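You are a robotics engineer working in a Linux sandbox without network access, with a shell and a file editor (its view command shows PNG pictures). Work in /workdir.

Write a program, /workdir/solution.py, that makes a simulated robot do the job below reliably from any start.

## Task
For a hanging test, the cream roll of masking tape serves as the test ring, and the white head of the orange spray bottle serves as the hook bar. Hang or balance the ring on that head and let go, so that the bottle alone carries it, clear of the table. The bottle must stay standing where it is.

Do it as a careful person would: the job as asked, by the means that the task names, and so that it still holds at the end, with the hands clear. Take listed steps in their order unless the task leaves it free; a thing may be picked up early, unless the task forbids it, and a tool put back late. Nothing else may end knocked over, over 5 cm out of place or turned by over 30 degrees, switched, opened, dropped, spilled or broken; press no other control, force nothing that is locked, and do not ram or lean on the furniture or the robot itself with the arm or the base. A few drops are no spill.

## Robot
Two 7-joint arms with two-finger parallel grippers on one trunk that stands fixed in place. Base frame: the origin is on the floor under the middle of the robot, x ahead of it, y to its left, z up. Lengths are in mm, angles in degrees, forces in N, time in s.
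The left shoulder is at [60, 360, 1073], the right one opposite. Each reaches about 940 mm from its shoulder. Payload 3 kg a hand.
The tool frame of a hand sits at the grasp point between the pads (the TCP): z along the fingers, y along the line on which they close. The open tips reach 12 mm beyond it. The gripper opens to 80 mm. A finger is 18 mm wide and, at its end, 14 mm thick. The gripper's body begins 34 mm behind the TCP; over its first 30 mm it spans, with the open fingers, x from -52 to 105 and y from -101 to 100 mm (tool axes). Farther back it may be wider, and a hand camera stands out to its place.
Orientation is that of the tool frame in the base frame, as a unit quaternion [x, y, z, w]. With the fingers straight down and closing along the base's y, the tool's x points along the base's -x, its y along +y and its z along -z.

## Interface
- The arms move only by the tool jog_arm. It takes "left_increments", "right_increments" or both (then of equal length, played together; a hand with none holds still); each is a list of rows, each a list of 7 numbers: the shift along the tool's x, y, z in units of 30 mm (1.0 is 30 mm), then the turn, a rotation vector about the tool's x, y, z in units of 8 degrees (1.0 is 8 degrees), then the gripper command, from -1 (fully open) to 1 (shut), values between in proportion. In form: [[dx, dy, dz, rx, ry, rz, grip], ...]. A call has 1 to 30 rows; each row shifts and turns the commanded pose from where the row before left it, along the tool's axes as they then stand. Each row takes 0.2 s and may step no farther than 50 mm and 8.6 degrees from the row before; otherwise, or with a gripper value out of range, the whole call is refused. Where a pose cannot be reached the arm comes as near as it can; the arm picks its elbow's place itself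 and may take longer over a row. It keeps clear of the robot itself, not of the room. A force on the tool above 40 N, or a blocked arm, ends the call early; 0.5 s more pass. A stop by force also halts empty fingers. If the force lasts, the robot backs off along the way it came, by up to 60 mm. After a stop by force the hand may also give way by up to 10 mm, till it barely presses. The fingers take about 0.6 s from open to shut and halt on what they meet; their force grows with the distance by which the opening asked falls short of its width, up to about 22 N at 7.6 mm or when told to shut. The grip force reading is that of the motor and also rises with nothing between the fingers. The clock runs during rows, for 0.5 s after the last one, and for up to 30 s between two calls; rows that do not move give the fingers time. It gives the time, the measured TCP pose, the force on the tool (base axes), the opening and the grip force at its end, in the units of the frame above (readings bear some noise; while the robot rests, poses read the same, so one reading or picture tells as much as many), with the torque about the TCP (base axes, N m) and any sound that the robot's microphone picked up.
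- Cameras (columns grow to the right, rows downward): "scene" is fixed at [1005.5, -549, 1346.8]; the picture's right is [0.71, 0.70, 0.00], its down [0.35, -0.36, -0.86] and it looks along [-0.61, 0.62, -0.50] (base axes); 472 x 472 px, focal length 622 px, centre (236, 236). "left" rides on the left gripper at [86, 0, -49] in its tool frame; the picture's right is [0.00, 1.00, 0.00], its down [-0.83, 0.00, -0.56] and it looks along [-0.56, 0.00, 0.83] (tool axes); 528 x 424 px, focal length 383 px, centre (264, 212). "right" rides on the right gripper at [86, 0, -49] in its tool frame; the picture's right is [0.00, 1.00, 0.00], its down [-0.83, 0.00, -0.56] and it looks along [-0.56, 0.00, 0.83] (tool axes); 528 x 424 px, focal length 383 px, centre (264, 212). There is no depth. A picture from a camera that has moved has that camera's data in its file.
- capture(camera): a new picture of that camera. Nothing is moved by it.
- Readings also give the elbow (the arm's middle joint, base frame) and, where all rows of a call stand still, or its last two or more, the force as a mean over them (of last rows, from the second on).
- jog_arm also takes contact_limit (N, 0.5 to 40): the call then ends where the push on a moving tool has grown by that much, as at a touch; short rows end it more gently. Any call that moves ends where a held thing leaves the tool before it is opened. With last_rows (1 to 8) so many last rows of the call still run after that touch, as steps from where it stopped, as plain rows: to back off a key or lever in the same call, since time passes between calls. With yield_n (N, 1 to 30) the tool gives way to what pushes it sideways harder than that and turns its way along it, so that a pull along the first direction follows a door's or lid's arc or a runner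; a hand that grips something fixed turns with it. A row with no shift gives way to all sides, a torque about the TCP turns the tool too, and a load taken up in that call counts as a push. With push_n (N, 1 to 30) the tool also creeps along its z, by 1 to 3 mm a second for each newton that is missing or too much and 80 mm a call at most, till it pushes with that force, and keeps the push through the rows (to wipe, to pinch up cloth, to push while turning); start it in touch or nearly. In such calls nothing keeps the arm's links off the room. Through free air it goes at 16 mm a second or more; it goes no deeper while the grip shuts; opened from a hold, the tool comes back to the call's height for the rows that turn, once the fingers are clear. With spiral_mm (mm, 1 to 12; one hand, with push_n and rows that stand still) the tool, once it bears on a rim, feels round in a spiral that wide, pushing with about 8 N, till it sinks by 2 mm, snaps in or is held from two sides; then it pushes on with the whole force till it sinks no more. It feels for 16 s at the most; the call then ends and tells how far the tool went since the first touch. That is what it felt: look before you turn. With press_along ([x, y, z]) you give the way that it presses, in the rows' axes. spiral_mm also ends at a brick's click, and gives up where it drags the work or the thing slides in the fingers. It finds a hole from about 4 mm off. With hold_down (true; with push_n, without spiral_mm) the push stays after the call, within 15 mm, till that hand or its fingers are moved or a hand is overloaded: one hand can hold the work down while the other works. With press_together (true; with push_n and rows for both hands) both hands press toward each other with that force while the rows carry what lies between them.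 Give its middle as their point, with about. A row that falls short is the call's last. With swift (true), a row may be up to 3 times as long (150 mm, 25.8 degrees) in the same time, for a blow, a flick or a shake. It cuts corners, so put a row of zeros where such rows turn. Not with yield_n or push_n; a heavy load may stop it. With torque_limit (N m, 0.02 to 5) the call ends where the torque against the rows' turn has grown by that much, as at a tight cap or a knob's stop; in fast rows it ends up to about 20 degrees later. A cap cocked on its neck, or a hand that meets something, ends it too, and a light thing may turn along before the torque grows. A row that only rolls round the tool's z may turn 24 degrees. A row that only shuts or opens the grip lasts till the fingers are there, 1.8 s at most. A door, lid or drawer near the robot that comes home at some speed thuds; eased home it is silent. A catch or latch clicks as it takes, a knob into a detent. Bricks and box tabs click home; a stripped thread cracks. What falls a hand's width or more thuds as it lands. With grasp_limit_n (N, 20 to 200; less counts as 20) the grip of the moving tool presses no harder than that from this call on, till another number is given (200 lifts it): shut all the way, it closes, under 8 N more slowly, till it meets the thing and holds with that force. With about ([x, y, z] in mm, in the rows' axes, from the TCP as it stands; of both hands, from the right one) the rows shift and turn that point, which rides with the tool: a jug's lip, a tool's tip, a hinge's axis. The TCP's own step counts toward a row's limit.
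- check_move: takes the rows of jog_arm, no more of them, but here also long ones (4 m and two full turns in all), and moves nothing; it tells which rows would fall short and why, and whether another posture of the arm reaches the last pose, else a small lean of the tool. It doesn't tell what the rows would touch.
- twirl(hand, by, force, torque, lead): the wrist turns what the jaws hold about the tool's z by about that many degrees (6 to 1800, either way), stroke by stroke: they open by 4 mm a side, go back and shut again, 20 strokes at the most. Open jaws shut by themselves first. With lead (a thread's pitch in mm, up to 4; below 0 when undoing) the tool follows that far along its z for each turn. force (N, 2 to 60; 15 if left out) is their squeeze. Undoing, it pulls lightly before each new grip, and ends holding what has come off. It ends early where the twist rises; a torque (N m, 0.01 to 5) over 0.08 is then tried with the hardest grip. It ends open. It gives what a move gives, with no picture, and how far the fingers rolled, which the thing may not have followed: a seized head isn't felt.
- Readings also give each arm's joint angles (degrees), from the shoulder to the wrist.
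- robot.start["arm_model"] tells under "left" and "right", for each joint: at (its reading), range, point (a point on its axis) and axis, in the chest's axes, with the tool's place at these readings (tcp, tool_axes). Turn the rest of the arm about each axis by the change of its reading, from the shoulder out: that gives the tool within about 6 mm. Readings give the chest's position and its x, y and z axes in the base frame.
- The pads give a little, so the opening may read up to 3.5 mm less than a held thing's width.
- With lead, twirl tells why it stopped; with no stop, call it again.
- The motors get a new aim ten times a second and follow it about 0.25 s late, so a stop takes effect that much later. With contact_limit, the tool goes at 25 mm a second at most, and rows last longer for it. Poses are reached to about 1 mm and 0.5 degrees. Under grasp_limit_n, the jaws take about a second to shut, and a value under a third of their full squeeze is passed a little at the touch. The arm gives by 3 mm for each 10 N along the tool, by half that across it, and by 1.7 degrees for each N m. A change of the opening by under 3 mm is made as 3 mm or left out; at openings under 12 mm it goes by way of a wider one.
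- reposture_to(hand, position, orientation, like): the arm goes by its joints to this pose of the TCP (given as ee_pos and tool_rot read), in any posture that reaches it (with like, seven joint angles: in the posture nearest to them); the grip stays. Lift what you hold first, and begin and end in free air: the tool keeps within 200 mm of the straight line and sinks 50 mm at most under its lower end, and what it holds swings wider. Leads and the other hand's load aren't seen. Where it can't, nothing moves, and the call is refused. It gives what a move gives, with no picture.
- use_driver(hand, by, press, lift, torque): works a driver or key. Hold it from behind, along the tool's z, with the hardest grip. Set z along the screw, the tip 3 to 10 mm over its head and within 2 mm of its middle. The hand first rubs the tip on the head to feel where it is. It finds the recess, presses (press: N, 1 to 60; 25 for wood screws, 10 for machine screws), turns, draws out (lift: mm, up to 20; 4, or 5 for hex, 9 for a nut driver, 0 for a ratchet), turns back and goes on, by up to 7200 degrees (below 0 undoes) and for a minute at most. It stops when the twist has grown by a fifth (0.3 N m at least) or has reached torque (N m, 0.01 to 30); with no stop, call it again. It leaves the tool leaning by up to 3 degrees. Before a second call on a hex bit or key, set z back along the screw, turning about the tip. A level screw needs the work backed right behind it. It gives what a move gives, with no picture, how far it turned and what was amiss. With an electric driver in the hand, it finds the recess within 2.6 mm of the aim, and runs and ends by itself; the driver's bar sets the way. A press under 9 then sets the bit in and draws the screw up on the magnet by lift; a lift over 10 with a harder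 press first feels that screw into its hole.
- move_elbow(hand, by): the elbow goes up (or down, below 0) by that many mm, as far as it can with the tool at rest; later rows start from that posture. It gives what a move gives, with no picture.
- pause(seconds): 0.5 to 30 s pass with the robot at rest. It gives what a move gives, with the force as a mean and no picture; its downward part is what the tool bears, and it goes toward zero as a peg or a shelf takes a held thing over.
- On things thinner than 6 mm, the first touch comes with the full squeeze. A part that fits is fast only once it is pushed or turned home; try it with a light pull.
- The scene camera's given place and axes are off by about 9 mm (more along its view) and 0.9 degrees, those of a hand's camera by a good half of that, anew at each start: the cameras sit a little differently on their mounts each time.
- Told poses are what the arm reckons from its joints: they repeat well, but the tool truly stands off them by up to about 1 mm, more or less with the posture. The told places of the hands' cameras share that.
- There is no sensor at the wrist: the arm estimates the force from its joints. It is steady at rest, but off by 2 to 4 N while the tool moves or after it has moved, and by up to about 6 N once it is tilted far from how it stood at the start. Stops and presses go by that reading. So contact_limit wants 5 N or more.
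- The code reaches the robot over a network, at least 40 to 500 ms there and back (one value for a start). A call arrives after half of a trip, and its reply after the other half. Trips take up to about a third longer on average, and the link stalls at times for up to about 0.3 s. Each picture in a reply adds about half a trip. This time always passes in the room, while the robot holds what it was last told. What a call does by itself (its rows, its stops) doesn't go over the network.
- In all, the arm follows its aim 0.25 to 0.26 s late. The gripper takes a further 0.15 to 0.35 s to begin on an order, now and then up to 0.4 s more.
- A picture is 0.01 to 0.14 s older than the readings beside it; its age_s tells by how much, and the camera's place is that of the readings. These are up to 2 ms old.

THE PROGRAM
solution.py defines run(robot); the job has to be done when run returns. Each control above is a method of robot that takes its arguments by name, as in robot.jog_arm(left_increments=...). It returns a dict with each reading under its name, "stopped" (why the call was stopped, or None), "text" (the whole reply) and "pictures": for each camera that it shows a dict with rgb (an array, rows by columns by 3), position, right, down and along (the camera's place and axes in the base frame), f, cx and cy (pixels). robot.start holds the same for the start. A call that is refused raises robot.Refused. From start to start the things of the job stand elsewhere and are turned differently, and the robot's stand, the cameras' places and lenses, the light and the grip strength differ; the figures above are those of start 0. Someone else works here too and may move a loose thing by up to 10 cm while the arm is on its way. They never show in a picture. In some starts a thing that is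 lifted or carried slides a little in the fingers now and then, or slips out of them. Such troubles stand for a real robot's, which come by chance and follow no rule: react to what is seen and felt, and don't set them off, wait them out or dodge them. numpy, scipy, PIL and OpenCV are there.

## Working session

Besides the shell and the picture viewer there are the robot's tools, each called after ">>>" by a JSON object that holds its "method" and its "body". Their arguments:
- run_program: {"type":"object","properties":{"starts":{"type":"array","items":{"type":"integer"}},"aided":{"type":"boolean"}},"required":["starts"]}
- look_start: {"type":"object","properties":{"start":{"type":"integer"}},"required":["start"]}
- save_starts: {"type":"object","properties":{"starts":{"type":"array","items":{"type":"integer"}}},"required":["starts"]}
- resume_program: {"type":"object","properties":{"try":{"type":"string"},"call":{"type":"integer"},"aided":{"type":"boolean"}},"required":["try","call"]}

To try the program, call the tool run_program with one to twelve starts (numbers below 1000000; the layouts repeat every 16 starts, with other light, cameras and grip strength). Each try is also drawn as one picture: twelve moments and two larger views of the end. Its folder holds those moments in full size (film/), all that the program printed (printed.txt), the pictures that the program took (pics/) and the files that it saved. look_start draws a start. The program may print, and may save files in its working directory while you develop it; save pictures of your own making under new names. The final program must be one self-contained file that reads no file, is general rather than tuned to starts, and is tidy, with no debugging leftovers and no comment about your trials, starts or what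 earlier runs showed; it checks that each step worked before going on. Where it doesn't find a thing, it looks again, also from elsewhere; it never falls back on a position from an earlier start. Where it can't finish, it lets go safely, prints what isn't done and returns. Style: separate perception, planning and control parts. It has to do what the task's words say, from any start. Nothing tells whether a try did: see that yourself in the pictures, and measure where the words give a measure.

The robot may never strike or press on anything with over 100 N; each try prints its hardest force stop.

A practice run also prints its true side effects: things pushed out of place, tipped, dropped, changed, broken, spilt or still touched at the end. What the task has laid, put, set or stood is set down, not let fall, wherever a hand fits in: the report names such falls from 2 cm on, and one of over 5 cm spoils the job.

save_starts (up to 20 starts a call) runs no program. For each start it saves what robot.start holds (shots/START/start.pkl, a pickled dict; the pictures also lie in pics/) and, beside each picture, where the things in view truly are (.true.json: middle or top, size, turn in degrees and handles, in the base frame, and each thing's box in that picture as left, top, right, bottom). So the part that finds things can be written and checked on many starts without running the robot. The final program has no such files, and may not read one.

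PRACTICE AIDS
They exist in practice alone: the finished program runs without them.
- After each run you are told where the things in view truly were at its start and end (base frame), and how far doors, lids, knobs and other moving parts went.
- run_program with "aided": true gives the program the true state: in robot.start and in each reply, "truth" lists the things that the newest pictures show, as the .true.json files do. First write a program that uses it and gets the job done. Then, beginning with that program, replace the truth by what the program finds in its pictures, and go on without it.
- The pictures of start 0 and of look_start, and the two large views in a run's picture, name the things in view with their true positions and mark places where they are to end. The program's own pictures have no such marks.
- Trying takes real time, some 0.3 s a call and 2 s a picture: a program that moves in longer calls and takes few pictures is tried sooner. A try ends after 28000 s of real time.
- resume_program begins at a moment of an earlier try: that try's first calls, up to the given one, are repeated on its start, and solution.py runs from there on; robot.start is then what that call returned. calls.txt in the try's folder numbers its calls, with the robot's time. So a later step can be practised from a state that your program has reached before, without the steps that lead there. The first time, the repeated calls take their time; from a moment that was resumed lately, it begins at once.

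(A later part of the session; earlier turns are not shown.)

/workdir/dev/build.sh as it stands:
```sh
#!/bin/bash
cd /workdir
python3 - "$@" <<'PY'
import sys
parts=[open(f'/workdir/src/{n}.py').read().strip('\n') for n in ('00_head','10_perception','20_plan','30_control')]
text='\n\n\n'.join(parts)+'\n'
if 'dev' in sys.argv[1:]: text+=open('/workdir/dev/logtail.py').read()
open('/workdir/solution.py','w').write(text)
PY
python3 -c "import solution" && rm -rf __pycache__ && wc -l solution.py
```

View /workdir/dev/moved_check.png

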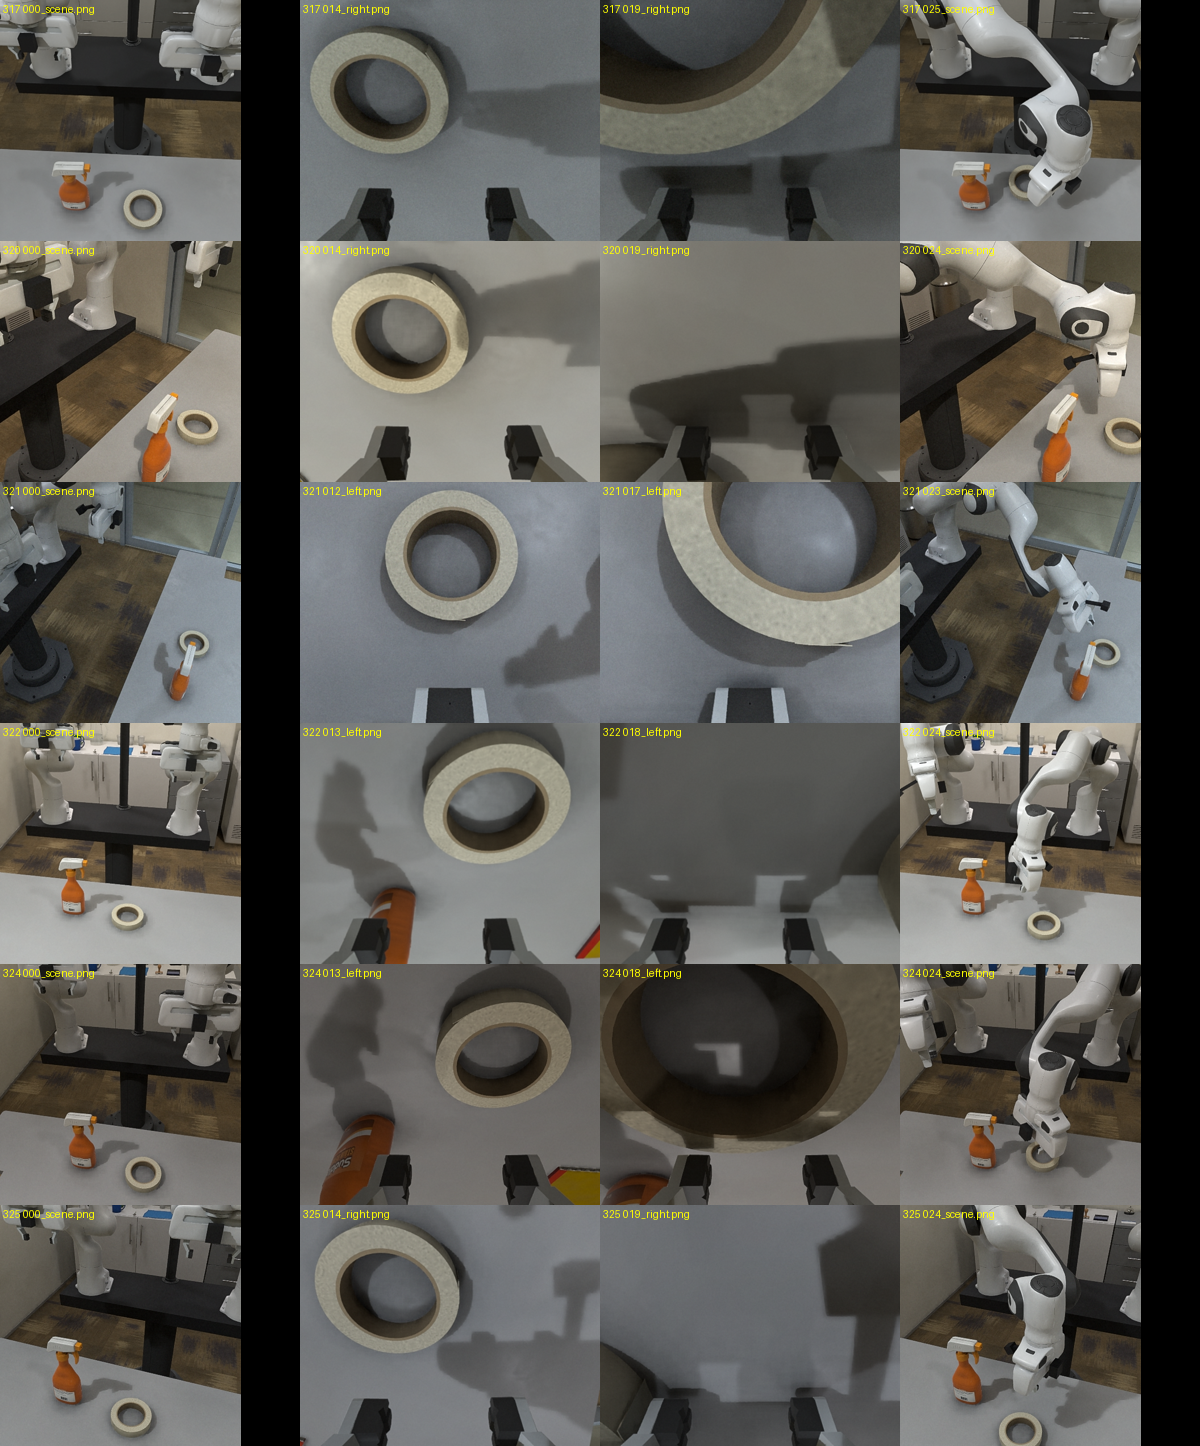

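View /workdir/dev/ends_check.png

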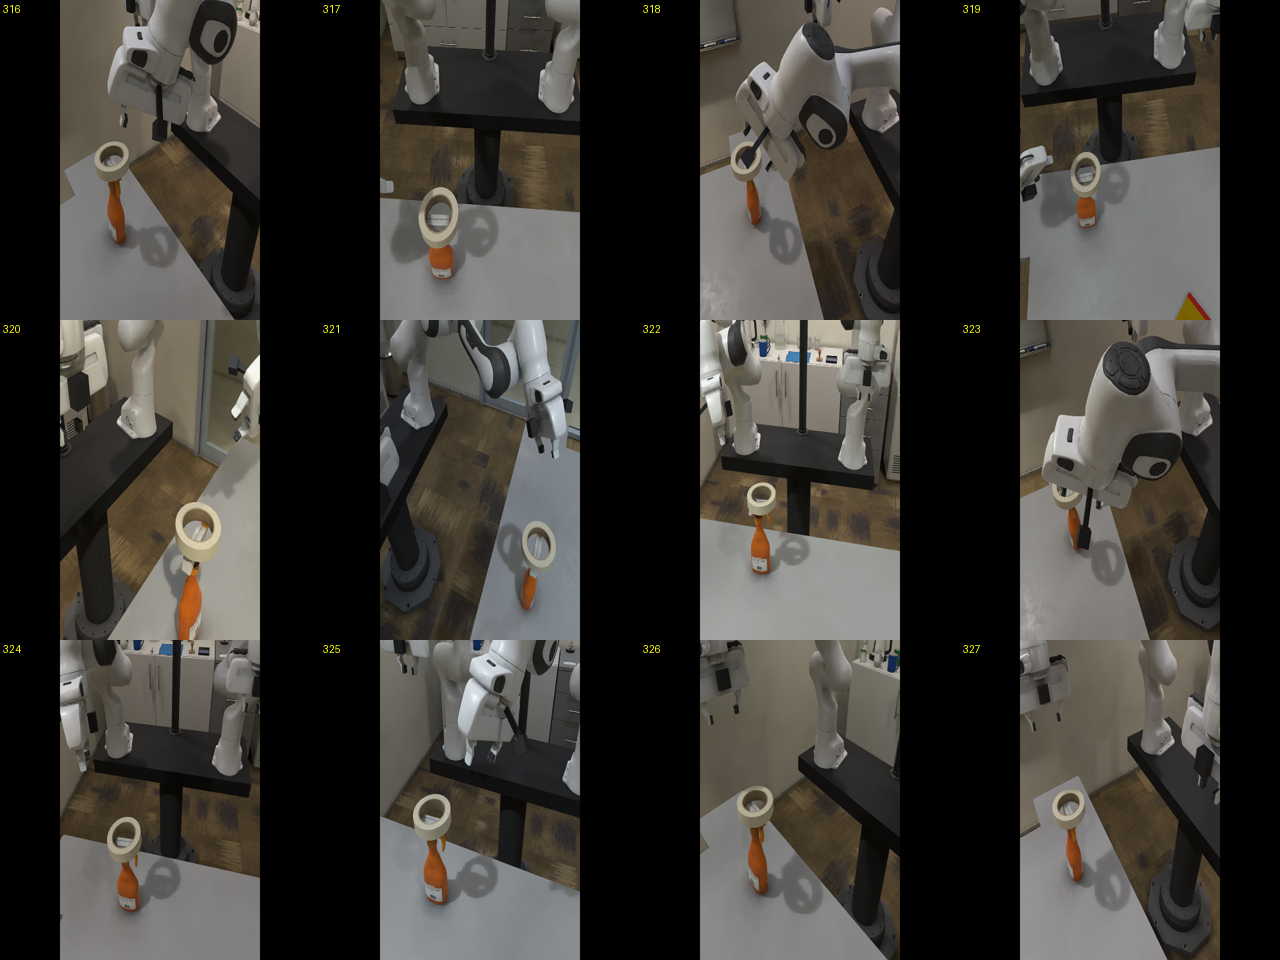

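>>> {"method": "run_program", "body": {"starts": [328,329,330,331,332,333,334,335,336,337,338,339]}}

```text
start 328: the program ran to its end; ended at 96 s after 56 calls; force stops 0; side effects: none; picture: runs/039_start328/film.png
truly, at the start (base frame, mm): masking tape middle [750.0, 100.0, 762.0], turned -90.0 degrees; small spray bottle middle [735.0, -92.0, 862.0], turned -90.0 degrees; small spray bottle trigger middle [735.0, -61.0, 930.0], turned to -0.0 degrees (shut 0.0, open 20.0)
truly, at the end (base frame, mm): masking tape middle [735.0, -84.0, 984.0], turned -25.0 degrees; small spray bottle middle [735.0, -91.0, 862.0], turned -90.0 degrees; small spray bottle trigger middle [735.0, -61.0, 930.0], turned to -0.0 degrees (shut 0.0, open 20.0)
truly, parts that move: small spray bottle trigger turns from 0 (shut) to 20 (open) degrees: -0 at the start, -0 to -0 on the way, -0 at the end
Trying again: the roll is no longer at the fingers
Done: the roll rests on the bottle's head.

start 329: the program ran to its end; ended at 76 s after 38 calls; force stops 0; side effects: none; picture: runs/039_start329/film.png
truly, at the start (base frame, mm): masking tape middle [700.0, 150.0, 762.0], turned -90.0 degrees; small spray bottle middle [685.0, -42.0, 862.0], turned -90.0 degrees; small spray bottle trigger middle [685.0, -11.0, 930.0], turned to -0.0 degrees (shut 0.0, open 20.0)
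truly, at the end (base frame, mm): masking tape middle [685.0, -36.0, 984.0], turned -117.0 degrees; small spray bottle middle [685.0, -41.0, 862.0], turned -90.0 degrees
truly, parts that move: small spray bottle trigger turns from 0 (shut) to 20 (open) degrees: -0 at the start, -0 to -0 on the way, -0 at the end
Done: the roll rests on the bottle's head.

start 330: the program ran to its end; ended at 69 s after 36 calls; force stops 0; side effects: none; picture: runs/039_start330/film.png
truly, at the start (base frame, mm): masking tape middle [750.0, 100.0, 762.0], turned -90.0 degrees; small spray bottle middle [735.0, -92.0, 862.0], turned -90.0 degrees; small spray bottle trigger middle [735.0, -61.0, 930.0], turned to -0.0 degrees (shut 0.0, open 20.0)
truly, at the end (base frame, mm): masking tape middle [735.0, -94.0, 982.0], turned -133.0 degrees; small spray bottle middle [735.0, -92.0, 862.0], turned -90.0 degrees; small spray bottle trigger middle [735.0, -61.0, 930.0], turned to -0.0 degrees (shut 0.0, open 20.0)
truly, parts that move: small spray bottle trigger turns from 0 (shut) to 20 (open) degrees: -0 at the start, -0 to -0 on the way, -0 at the end
Done: the roll rests on the bottle's head.

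start 331: the program ran to its end; ended at 151 s after 63 calls; force stops 0; side effects: none; picture: runs/039_start331/film.png
truly, at the start (base frame, mm): masking tape middle [850.0, 0.0, 762.0], turned -90.0 degrees; small spray bottle middle [835.0, -192.0, 862.0], turned -90.0 degrees; small spray bottle trigger middle [835.0, -161.0, 930.0], turned to -0.0 degrees (shut 0.0, open 20.0)
truly, at the end (base frame, mm): masking tape middle [835.0, -183.0, 984.0], turned -164.0 degrees; small spray bottle middle [835.0, -191.0, 862.0], turned -90.0 degrees; small spray bottle trigger middle [835.0, -161.0, 930.0], turned to -0.0 degrees (shut 0.0, open 20.0)
truly, parts that move: small spray bottle trigger turns from 0 (shut) to 20 (open) degrees: -0 at the start, -0 to -0 on the way, -0 at the end; left notepad cover turns from 0 (shut) to 182 (open) degrees: -0 at the start, -0 to -0 on the way, -0 at the end; right notepad cover turns from 0 (shut) to 182 (open) degrees: -0 at the start, -0 to -0 on the way, -0 at the end
Trying again: the roll is no longer at the fingers
Done: the roll rests on the bottle's head.

start 332: the program ran to its end; ended at 136 s after 61 calls; force stops 0; side effects: none; picture: runs/039_start332/film.png
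truly, at the start (base frame, mm): masking tape middle [750.0, 50.0, 762.0], turned -90.0 degrees; small spray bottle middle [735.0, -142.0, 862.0], turned -90.0 degrees; small spray bottle trigger middle [735.0, -111.0, 930.0], turned to -0.0 degrees (shut 0.0, open 20.0)
truly, at the end (base frame, mm): masking tape middle [734.0, -135.0, 984.0], turned 61.0 degrees; small spray bottle middle [735.0, -142.0, 862.0], turned -90.0 degrees; small spray bottle trigger middle [735.0, -111.0, 930.0], turned to -0.0 degrees (shut 0.0, open 20.0)
truly, parts that move: small spray bottle trigger turns from 0 (shut) to 20 (open) degrees: -0 at the start, -0 to -0 on the way, -0 at the end; left notepad cover turns from 0 (shut) to 182 (open) degrees: -0 at the start, -0 to -0 on the way, -0 at the end
Trying again: the roll slipped out of the fingers
Done: the roll rests on the bottle's head.

start 333: the program ran to its end; ended at 95 s after 52 calls; force stops 0; side effects: none; picture: runs/039_start333/film.png
truly, at the start (base frame, mm): masking tape middle [700.0, 50.0, 762.0], turned -90.0 degrees; small spray bottle middle [685.0, -142.0, 862.0], turned -90.0 degrees; small spray bottle trigger middle [685.0, -111.0, 930.0], turned to -0.0 degrees (shut 0.0, open 20.0)
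truly, at the end (base frame, mm): masking tape middle [685.0, -135.0, 984.0], turned -120.0 degrees; small spray bottle middle [685.0, -141.0, 862.0], turned -90.0 degrees
truly, parts that move: small spray bottle trigger turns from 0 (shut) to 20 (open) degrees: -0 at the start, -0 to -0 on the way, -0 at the end; left notepad cover turns from 0 (shut) to 182 (open) degrees: -0 at the start, -0 to -0 on the way, -0 at the end
Trying again: the roll slipped out of the fingers
Done: the roll rests on the bottle's head.

start 334: the program ran to its end; ended at 118 s after 49 calls; force stops 0; side effects: none; picture: runs/039_start334/film.png
truly, at the start (base frame, mm): masking tape middle [850.0, 50.0, 762.0], turned -90.0 degrees; small spray bottle middle [835.0, -142.0, 862.0], turned -90.0 degrees; small spray bottle trigger middle [835.0, -111.0, 930.0], turned to -0.0 degrees (shut 0.0, open 20.0)
truly, at the end (base frame, mm): masking tape middle [835.0, -137.0, 984.0], turned -29.0 degrees; small spray bottle middle [835.0, -142.0, 862.0], turned -90.0 degrees; small spray bottle trigger middle [835.0, -111.0, 930.0], turned to -0.0 degrees (shut 0.0, open 20.0)
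truly, parts that move: small spray bottle trigger turns from 0 (shut) to 20 (open) degrees: -0 at the start, -0 to -0 on the way, -0 at the end; left notepad cover turns from 0 (shut) to 182 (open) degrees: -0 at the start, -0 to -0 on the way, -0 at the end; right notepad cover turns from 0 (shut) to 182 (open) degrees: -0 at the start, -0 to -0 on the way, -0 at the end
Trying again: the roll is no longer at the fingers
Done: the roll rests on the bottle's head.

start 335: the program ran to its end; ended at 107 s after 53 calls; force stops 0; side effects: none; picture: runs/039_start335/film.png
truly, at the start (base frame, mm): masking tape middle [700.0, 50.0, 762.0], turned -90.0 degrees; small spray bottle middle [685.0, -142.0, 862.0], turned -90.0 degrees; small spray bottle trigger middle [685.0, -111.0, 930.0], turned to -0.0 degrees (shut 0.0, open 20.0)
truly, at the end (base frame, mm): masking tape middle [685.0, -143.0, 982.0], turned -55.0 degrees; small spray bottle middle [685.0, -142.0, 862.0], turned -90.0 degrees
truly, parts that move: small spray bottle trigger turns from 0 (shut) to 20 (open) degrees: -0 at the start, -0 to -0 on the way, -0 at the end; left notepad cover turns from 0 (shut) to 182 (open) degrees: -0 at the start, -0 to -0 on the way, -0 at the end
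Trying again: the roll is no longer at the fingers
Done: the roll rests on the bottle's head.

start 336: the program ran to its end; ended at 72 s after 34 calls; force stops 0; side effects: none; picture: runs/039_start336/film.png
truly, at the start (base frame, mm): masking tape middle [700.0, 0.0, 762.0], turned -90.0 degrees; small spray bottle middle [685.0, -192.0, 862.0], turned -90.0 degrees; small spray bottle trigger middle [685.0, -161.0, 930.0], turned to -0.0 degrees (shut 0.0, open 20.0)
truly, at the end (base frame, mm): masking tape middle [685.0, -185.0, 984.0], turned -36.0 degrees; small spray bottle middle [685.0, -192.0, 862.0], turned -90.0 degrees; small spray bottle trigger middle [685.0, -161.0, 930.0], turned to -0.0 degrees (shut 0.0, open 20.0)
truly, parts that move: small spray bottle trigger turns from 0 (shut) to 20 (open) degrees: -0 at the start, -0 to -0 on the way, -0 at the end; left notepad cover turns from 0 (shut) to 182 (open) degrees: -0 at the start, -0 to -0 on the way, -0 at the end
Done: the roll rests on the bottle's head.

start 337: the program ran to its end; ended at 142 s after 57 calls; force stops 1, the hardest at 40 N; side effects: none; picture: runs/039_start337/film.png
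truly, at the start (base frame, mm): masking tape middle [900.0, 50.0, 762.0], turned -90.0 degrees; small spray bottle middle [885.0, -142.0, 862.0], turned -90.0 degrees
truly, at the end (base frame, mm): masking tape middle [885.0, -135.0, 984.0], turned -58.0 degrees; small spray bottle middle [885.0, -142.0, 862.0], turned -90.0 degrees; small spray bottle trigger middle [885.0, -111.0, 930.0], turned to -0.0 degrees (shut 0.0, open 20.0)
truly, parts that move: small spray bottle trigger turns from 0 (shut) to 20 (open) degrees: -0 at the start, -0 to -0 on the way, -0 at the end
Trying again: the roll is no longer at the fingers
Done: the roll rests on the bottle's head.

start 338: the program ran to its end; ended at 61 s after 35 calls; force stops 0; side effects: none; picture: runs/039_start338/film.png
truly, at the start (base frame, mm): masking tape middle [800.0, 150.0, 762.0], turned -90.0 degrees; small spray bottle middle [785.0, -42.0, 862.0], turned -90.0 degrees; small spray bottle trigger middle [785.0, -11.0, 930.0], turned to -0.0 degrees (shut 0.0, open 20.0)
truly, at the end (base frame, mm): masking tape middle [785.0, -38.0, 983.0], turned -133.0 degrees; small spray bottle middle [785.0, -42.0, 862.0], turned -90.0 degrees; small spray bottle trigger middle [785.0, -11.0, 930.0], turned to -0.0 degrees (shut 0.0, open 20.0)
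truly, parts that move: small spray bottle trigger turns from 0 (shut) to 20 (open) degrees: -0 at the start, -0 to -0 on the way, -0 at the end
Done: the roll rests on the bottle's head.

start 339: the program ran to its end; ended at 144 s after 61 calls; force stops 0; side effects: none; picture: runs/039_start339/film.png
truly, at the start (base frame, mm): masking tape middle [850.0, 100.0, 762.0], turned -90.0 degrees; small spray bottle middle [835.0, -92.0, 862.0], turned -90.0 degrees; small spray bottle trigger middle [835.0, -61.0, 930.0], turned to -0.0 degrees (shut 0.0, open 20.0)
truly, at the end (base frame, mm): masking tape middle [835.0, -86.0, 984.0], turned -116.0 degrees; small spray bottle middle [835.0, -92.0, 862.0], turned -90.0 degrees; small spray bottle trigger middle [835.0, -61.0, 930.0], turned to -0.0 degrees (shut 0.0, open 20.0)
truly, parts that move: small spray bottle trigger turns from 0 (shut) to 20 (open) degrees: -0 at the start, -0 to -0 on the way, -0 at the end; left notepad cover turns from 0 (shut) to 182 (open) degrees: -0 at the start, -0 to -0 on the way, -0 at the end; right notepad cover turns from 0 (shut) to 182 (open) degrees: -0 at the start, -0 to -0 on the way, -0 at the end
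Trying again: the roll is no longer at the fingers
Done: the roll rests on the bottle's head.
```

```bash
cd /workdir && head -32 runs/039_start337/calls.txt | tr '\n' ';'; echo; for k in "slipped" "no longer" "missed" "Not done" "Done"; do echo "$k: tries $(grep -l "$k" runs/03[289]_*/printed.txt | wc -l), events $(cat runs/03[289]_*/printed.txt | grep -c "$k")"; done; ls -d runs/03[289]_* | wc -l
python3 - <<'EOF'
import glob
from PIL import Image, ImageDraw
im=Image.new('RGB',(4*320,3*200))
for k,s in enumerate(range(328,340)):
    f=sorted(glob.glob(f'runs/039_start{s}/film/11_*.png'))[0]
    p=Image.open(f).convert('RGB').resize((320,200)); im.paste(p,((k%4)*320,(k//4)*200)); ImageDraw.Draw(im).text(((k%4)*320+3,(k//4)*200+3),str(s),fill=(255,255,0))
im.save('dev/ends_check2.png')
EOF
cat > solution.py <<'EOF'
def run(robot):
    print(robot.start.get("stopped"))
    print(str(robot.start.get("text"))[:420])
EOF
```

```text
1 0.1 s capture;2 0.5 s capture;3 0.9 s capture;4 4.8 s capture;5 5.1 s capture;6 5.5 s capture;7 20.8 s jog_arm;8 27.8 s jog_arm;9 28.7 s jog_arm;10 28.9 s capture;11 30.9 s jog_arm;12 37.4 s jog_arm;13 37.6 s capture;14 39.5 s pause;15 41.5 s jog_arm;16 41.7 s capture;17 42.1 s capture;18 42.4 s capture;19 55.2 s jog_arm;20 55.5 s capture;21 57.3 s jog_arm;22 64.0 s jog_arm;23 66.0 s jog_arm;24 66.3 s capture;25 67.4 s jog_arm;26 71.6 s jog_arm;27 72.5 s jog_arm;28 74.9 s jog_arm;29 75.1 s capture;30 75.5 s capture;31 75.8 s capture;32 83.7 s jog_arm;
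slipped: tries 12, events 15
no longer: tries 12, events 12
missed: tries 1, events 1
Not done: tries 0, events 0
Done: tries 36, events 36
36
```

View /workdir/dev/ends_check2.png

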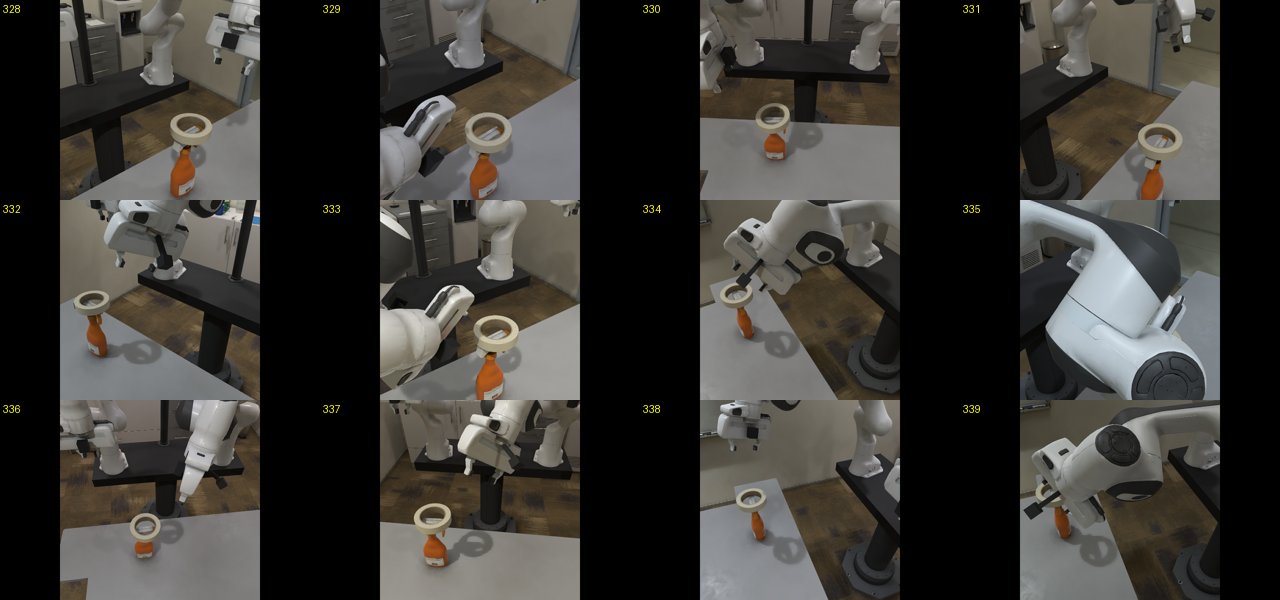

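View /workdir/runs/039_start337/film.png

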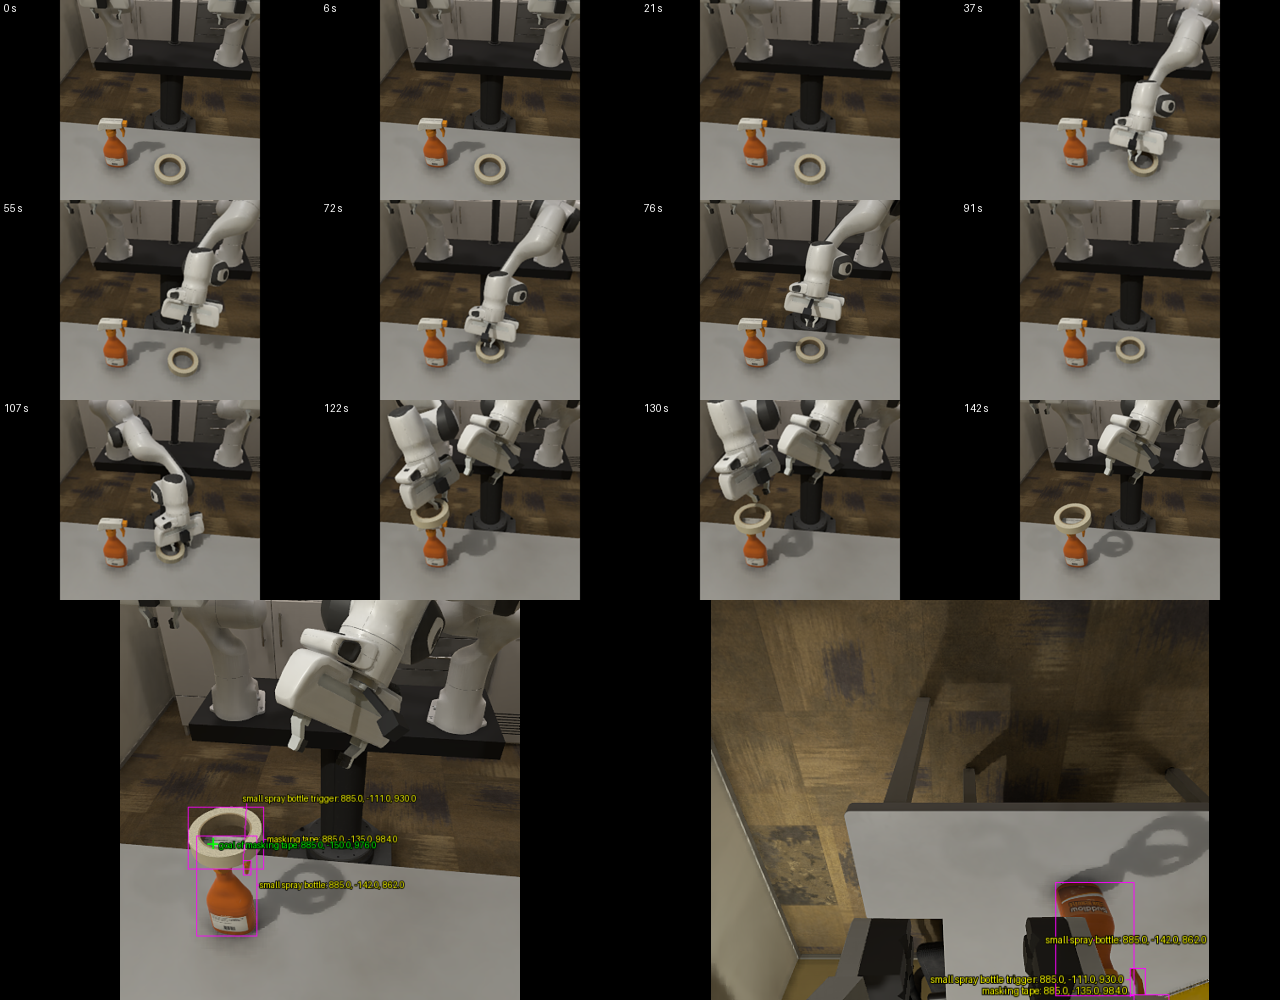

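>>> {"method": "resume_program", "body": {"try": "039_start337", "call": 12}}

```text
start 337: the program ran to its end; ended at 37 s after 0 calls; force stops 0; side effects: masking tape is still touched; picture: runs/040_start337/film.png
truly, at the start (base frame, mm): masking tape middle [900.0, 50.0, 762.0], turned -90.0 degrees; small spray bottle middle [885.0, -142.0, 862.0], turned -90.0 degrees
truly, at the end (base frame, mm): masking tape middle [864.0, 95.0, 762.0], turned -92.0 degrees; small spray bottle middle [885.0, -142.0, 862.0], turned -90.0 degrees; small spray bottle trigger middle [885.0, -111.0, 930.0], turned to -0.0 degrees (shut 0.0, open 20.0); left notepad cover middle [1271.0, 225.0, 755.0], turned to -0.0 degrees (shut 0.0, open 182.0); yellow notepad middle [1270.0, 226.0, 752.0], turned -49.0 degrees
truly, parts that move: small spray bottle trigger turns from 0 (shut) to 20 (open) degrees: -0 at the start, -0 to -0 on the way, -0 at the end; left notepad cover turns from 0 (shut) to 182 (open) degrees: -0 at the start, -0 to -0 on the way, -0 at the end
stopped in row 28 (left hand): the force on the tool changed by as much as was asked; the commanded pose now lies on the row's line, as far along as the tool got
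time: 37.4
left_ee_pos: [870.5, 59.5, 790.4]
left_tool_rot: [0.939, -0.082, 0.333, 0.028]
left_wrist_force: [0.4, -0.7, 0.8]
left_wrist_torque: [-0.01, -0.01, 0.02]
left_finger_gap: 0.0
left_grasp_force: 19.3
left_joint angles: [12.2, 73.3, 11.3, 56.0, -47.5, 16.2, -136.4]
left_elbow: [374.9, 276.1, 1086.0]
right_ee_pos: [459.7, -359.8, 1163.1]
right_tool_rot: [0.001, 1.0, 0.0, 0.0]
right_wrist_force: [-0.6, -0.1, -1
```

>>> {"method": "resume_program", "body": {"try": "039_start337", "call": 23}}

```text
start 337: the program ran to its end; ended at 66 s after 0 calls; force stops 1, the hardest at 40 N; side effects: none; picture: runs/041_start337/film.png
truly, at the start (base frame, mm): masking tape middle [900.0, 50.0, 762.0], turned -90.0 degrees; small spray bottle middle [885.0, -142.0, 862.0], turned -90.0 degrees
truly, at the end (base frame, mm): masking tape middle [864.0, 95.0, 762.0], turned -92.0 degrees; small spray bottle middle [885.0, -142.0, 862.0], turned -90.0 degrees; small spray bottle trigger middle [885.0, -111.0, 930.0], turned to -0.0 degrees (shut 0.0, open 20.0)
truly, parts that move: small spray bottle trigger turns from 0 (shut) to 20 (open) degrees: -0 at the start, -0 to -0 on the way, -0 at the end
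stopped in row 7 (left hand): the force on the tool passed its limit at 40 N (the readings are from after the stop); the commanded pose is now the measured one
time: 66.0
left_ee_pos: [856.6, 98.3, 765.3]
left_tool_rot: [0.972, -0.086, 0.216, 0.02]
left_wrist_force: [0.4, -1.2, 0.0]
left_wrist_torque: [-0.05, 0.03, 0.08]
left_finger_gap: 1.0
left_grasp_force: 0.6
left_joint angles: [5.7, 73.1, 20.5, 57.6, -39.4, 29.7, -151.4]
left_elbow: [379.9, 299.1, 1091.0]
right_ee_pos: [459.7, -359.8, 1163.1]
right_tool_rot: [0.001, 1.0, 0.0, 0.0]
right_wrist_force: [-0.6, 0.2, -0.6]
r
```

```bash
cd /workdir && dev/build.sh && cmp solution.py runs/039_start337/solution.py && echo "final file = the one tried" && grep -nE "open\(|pickle|truth|import os" solution.py | head
```

```text
1337 solution.py
final file = the one tried
```

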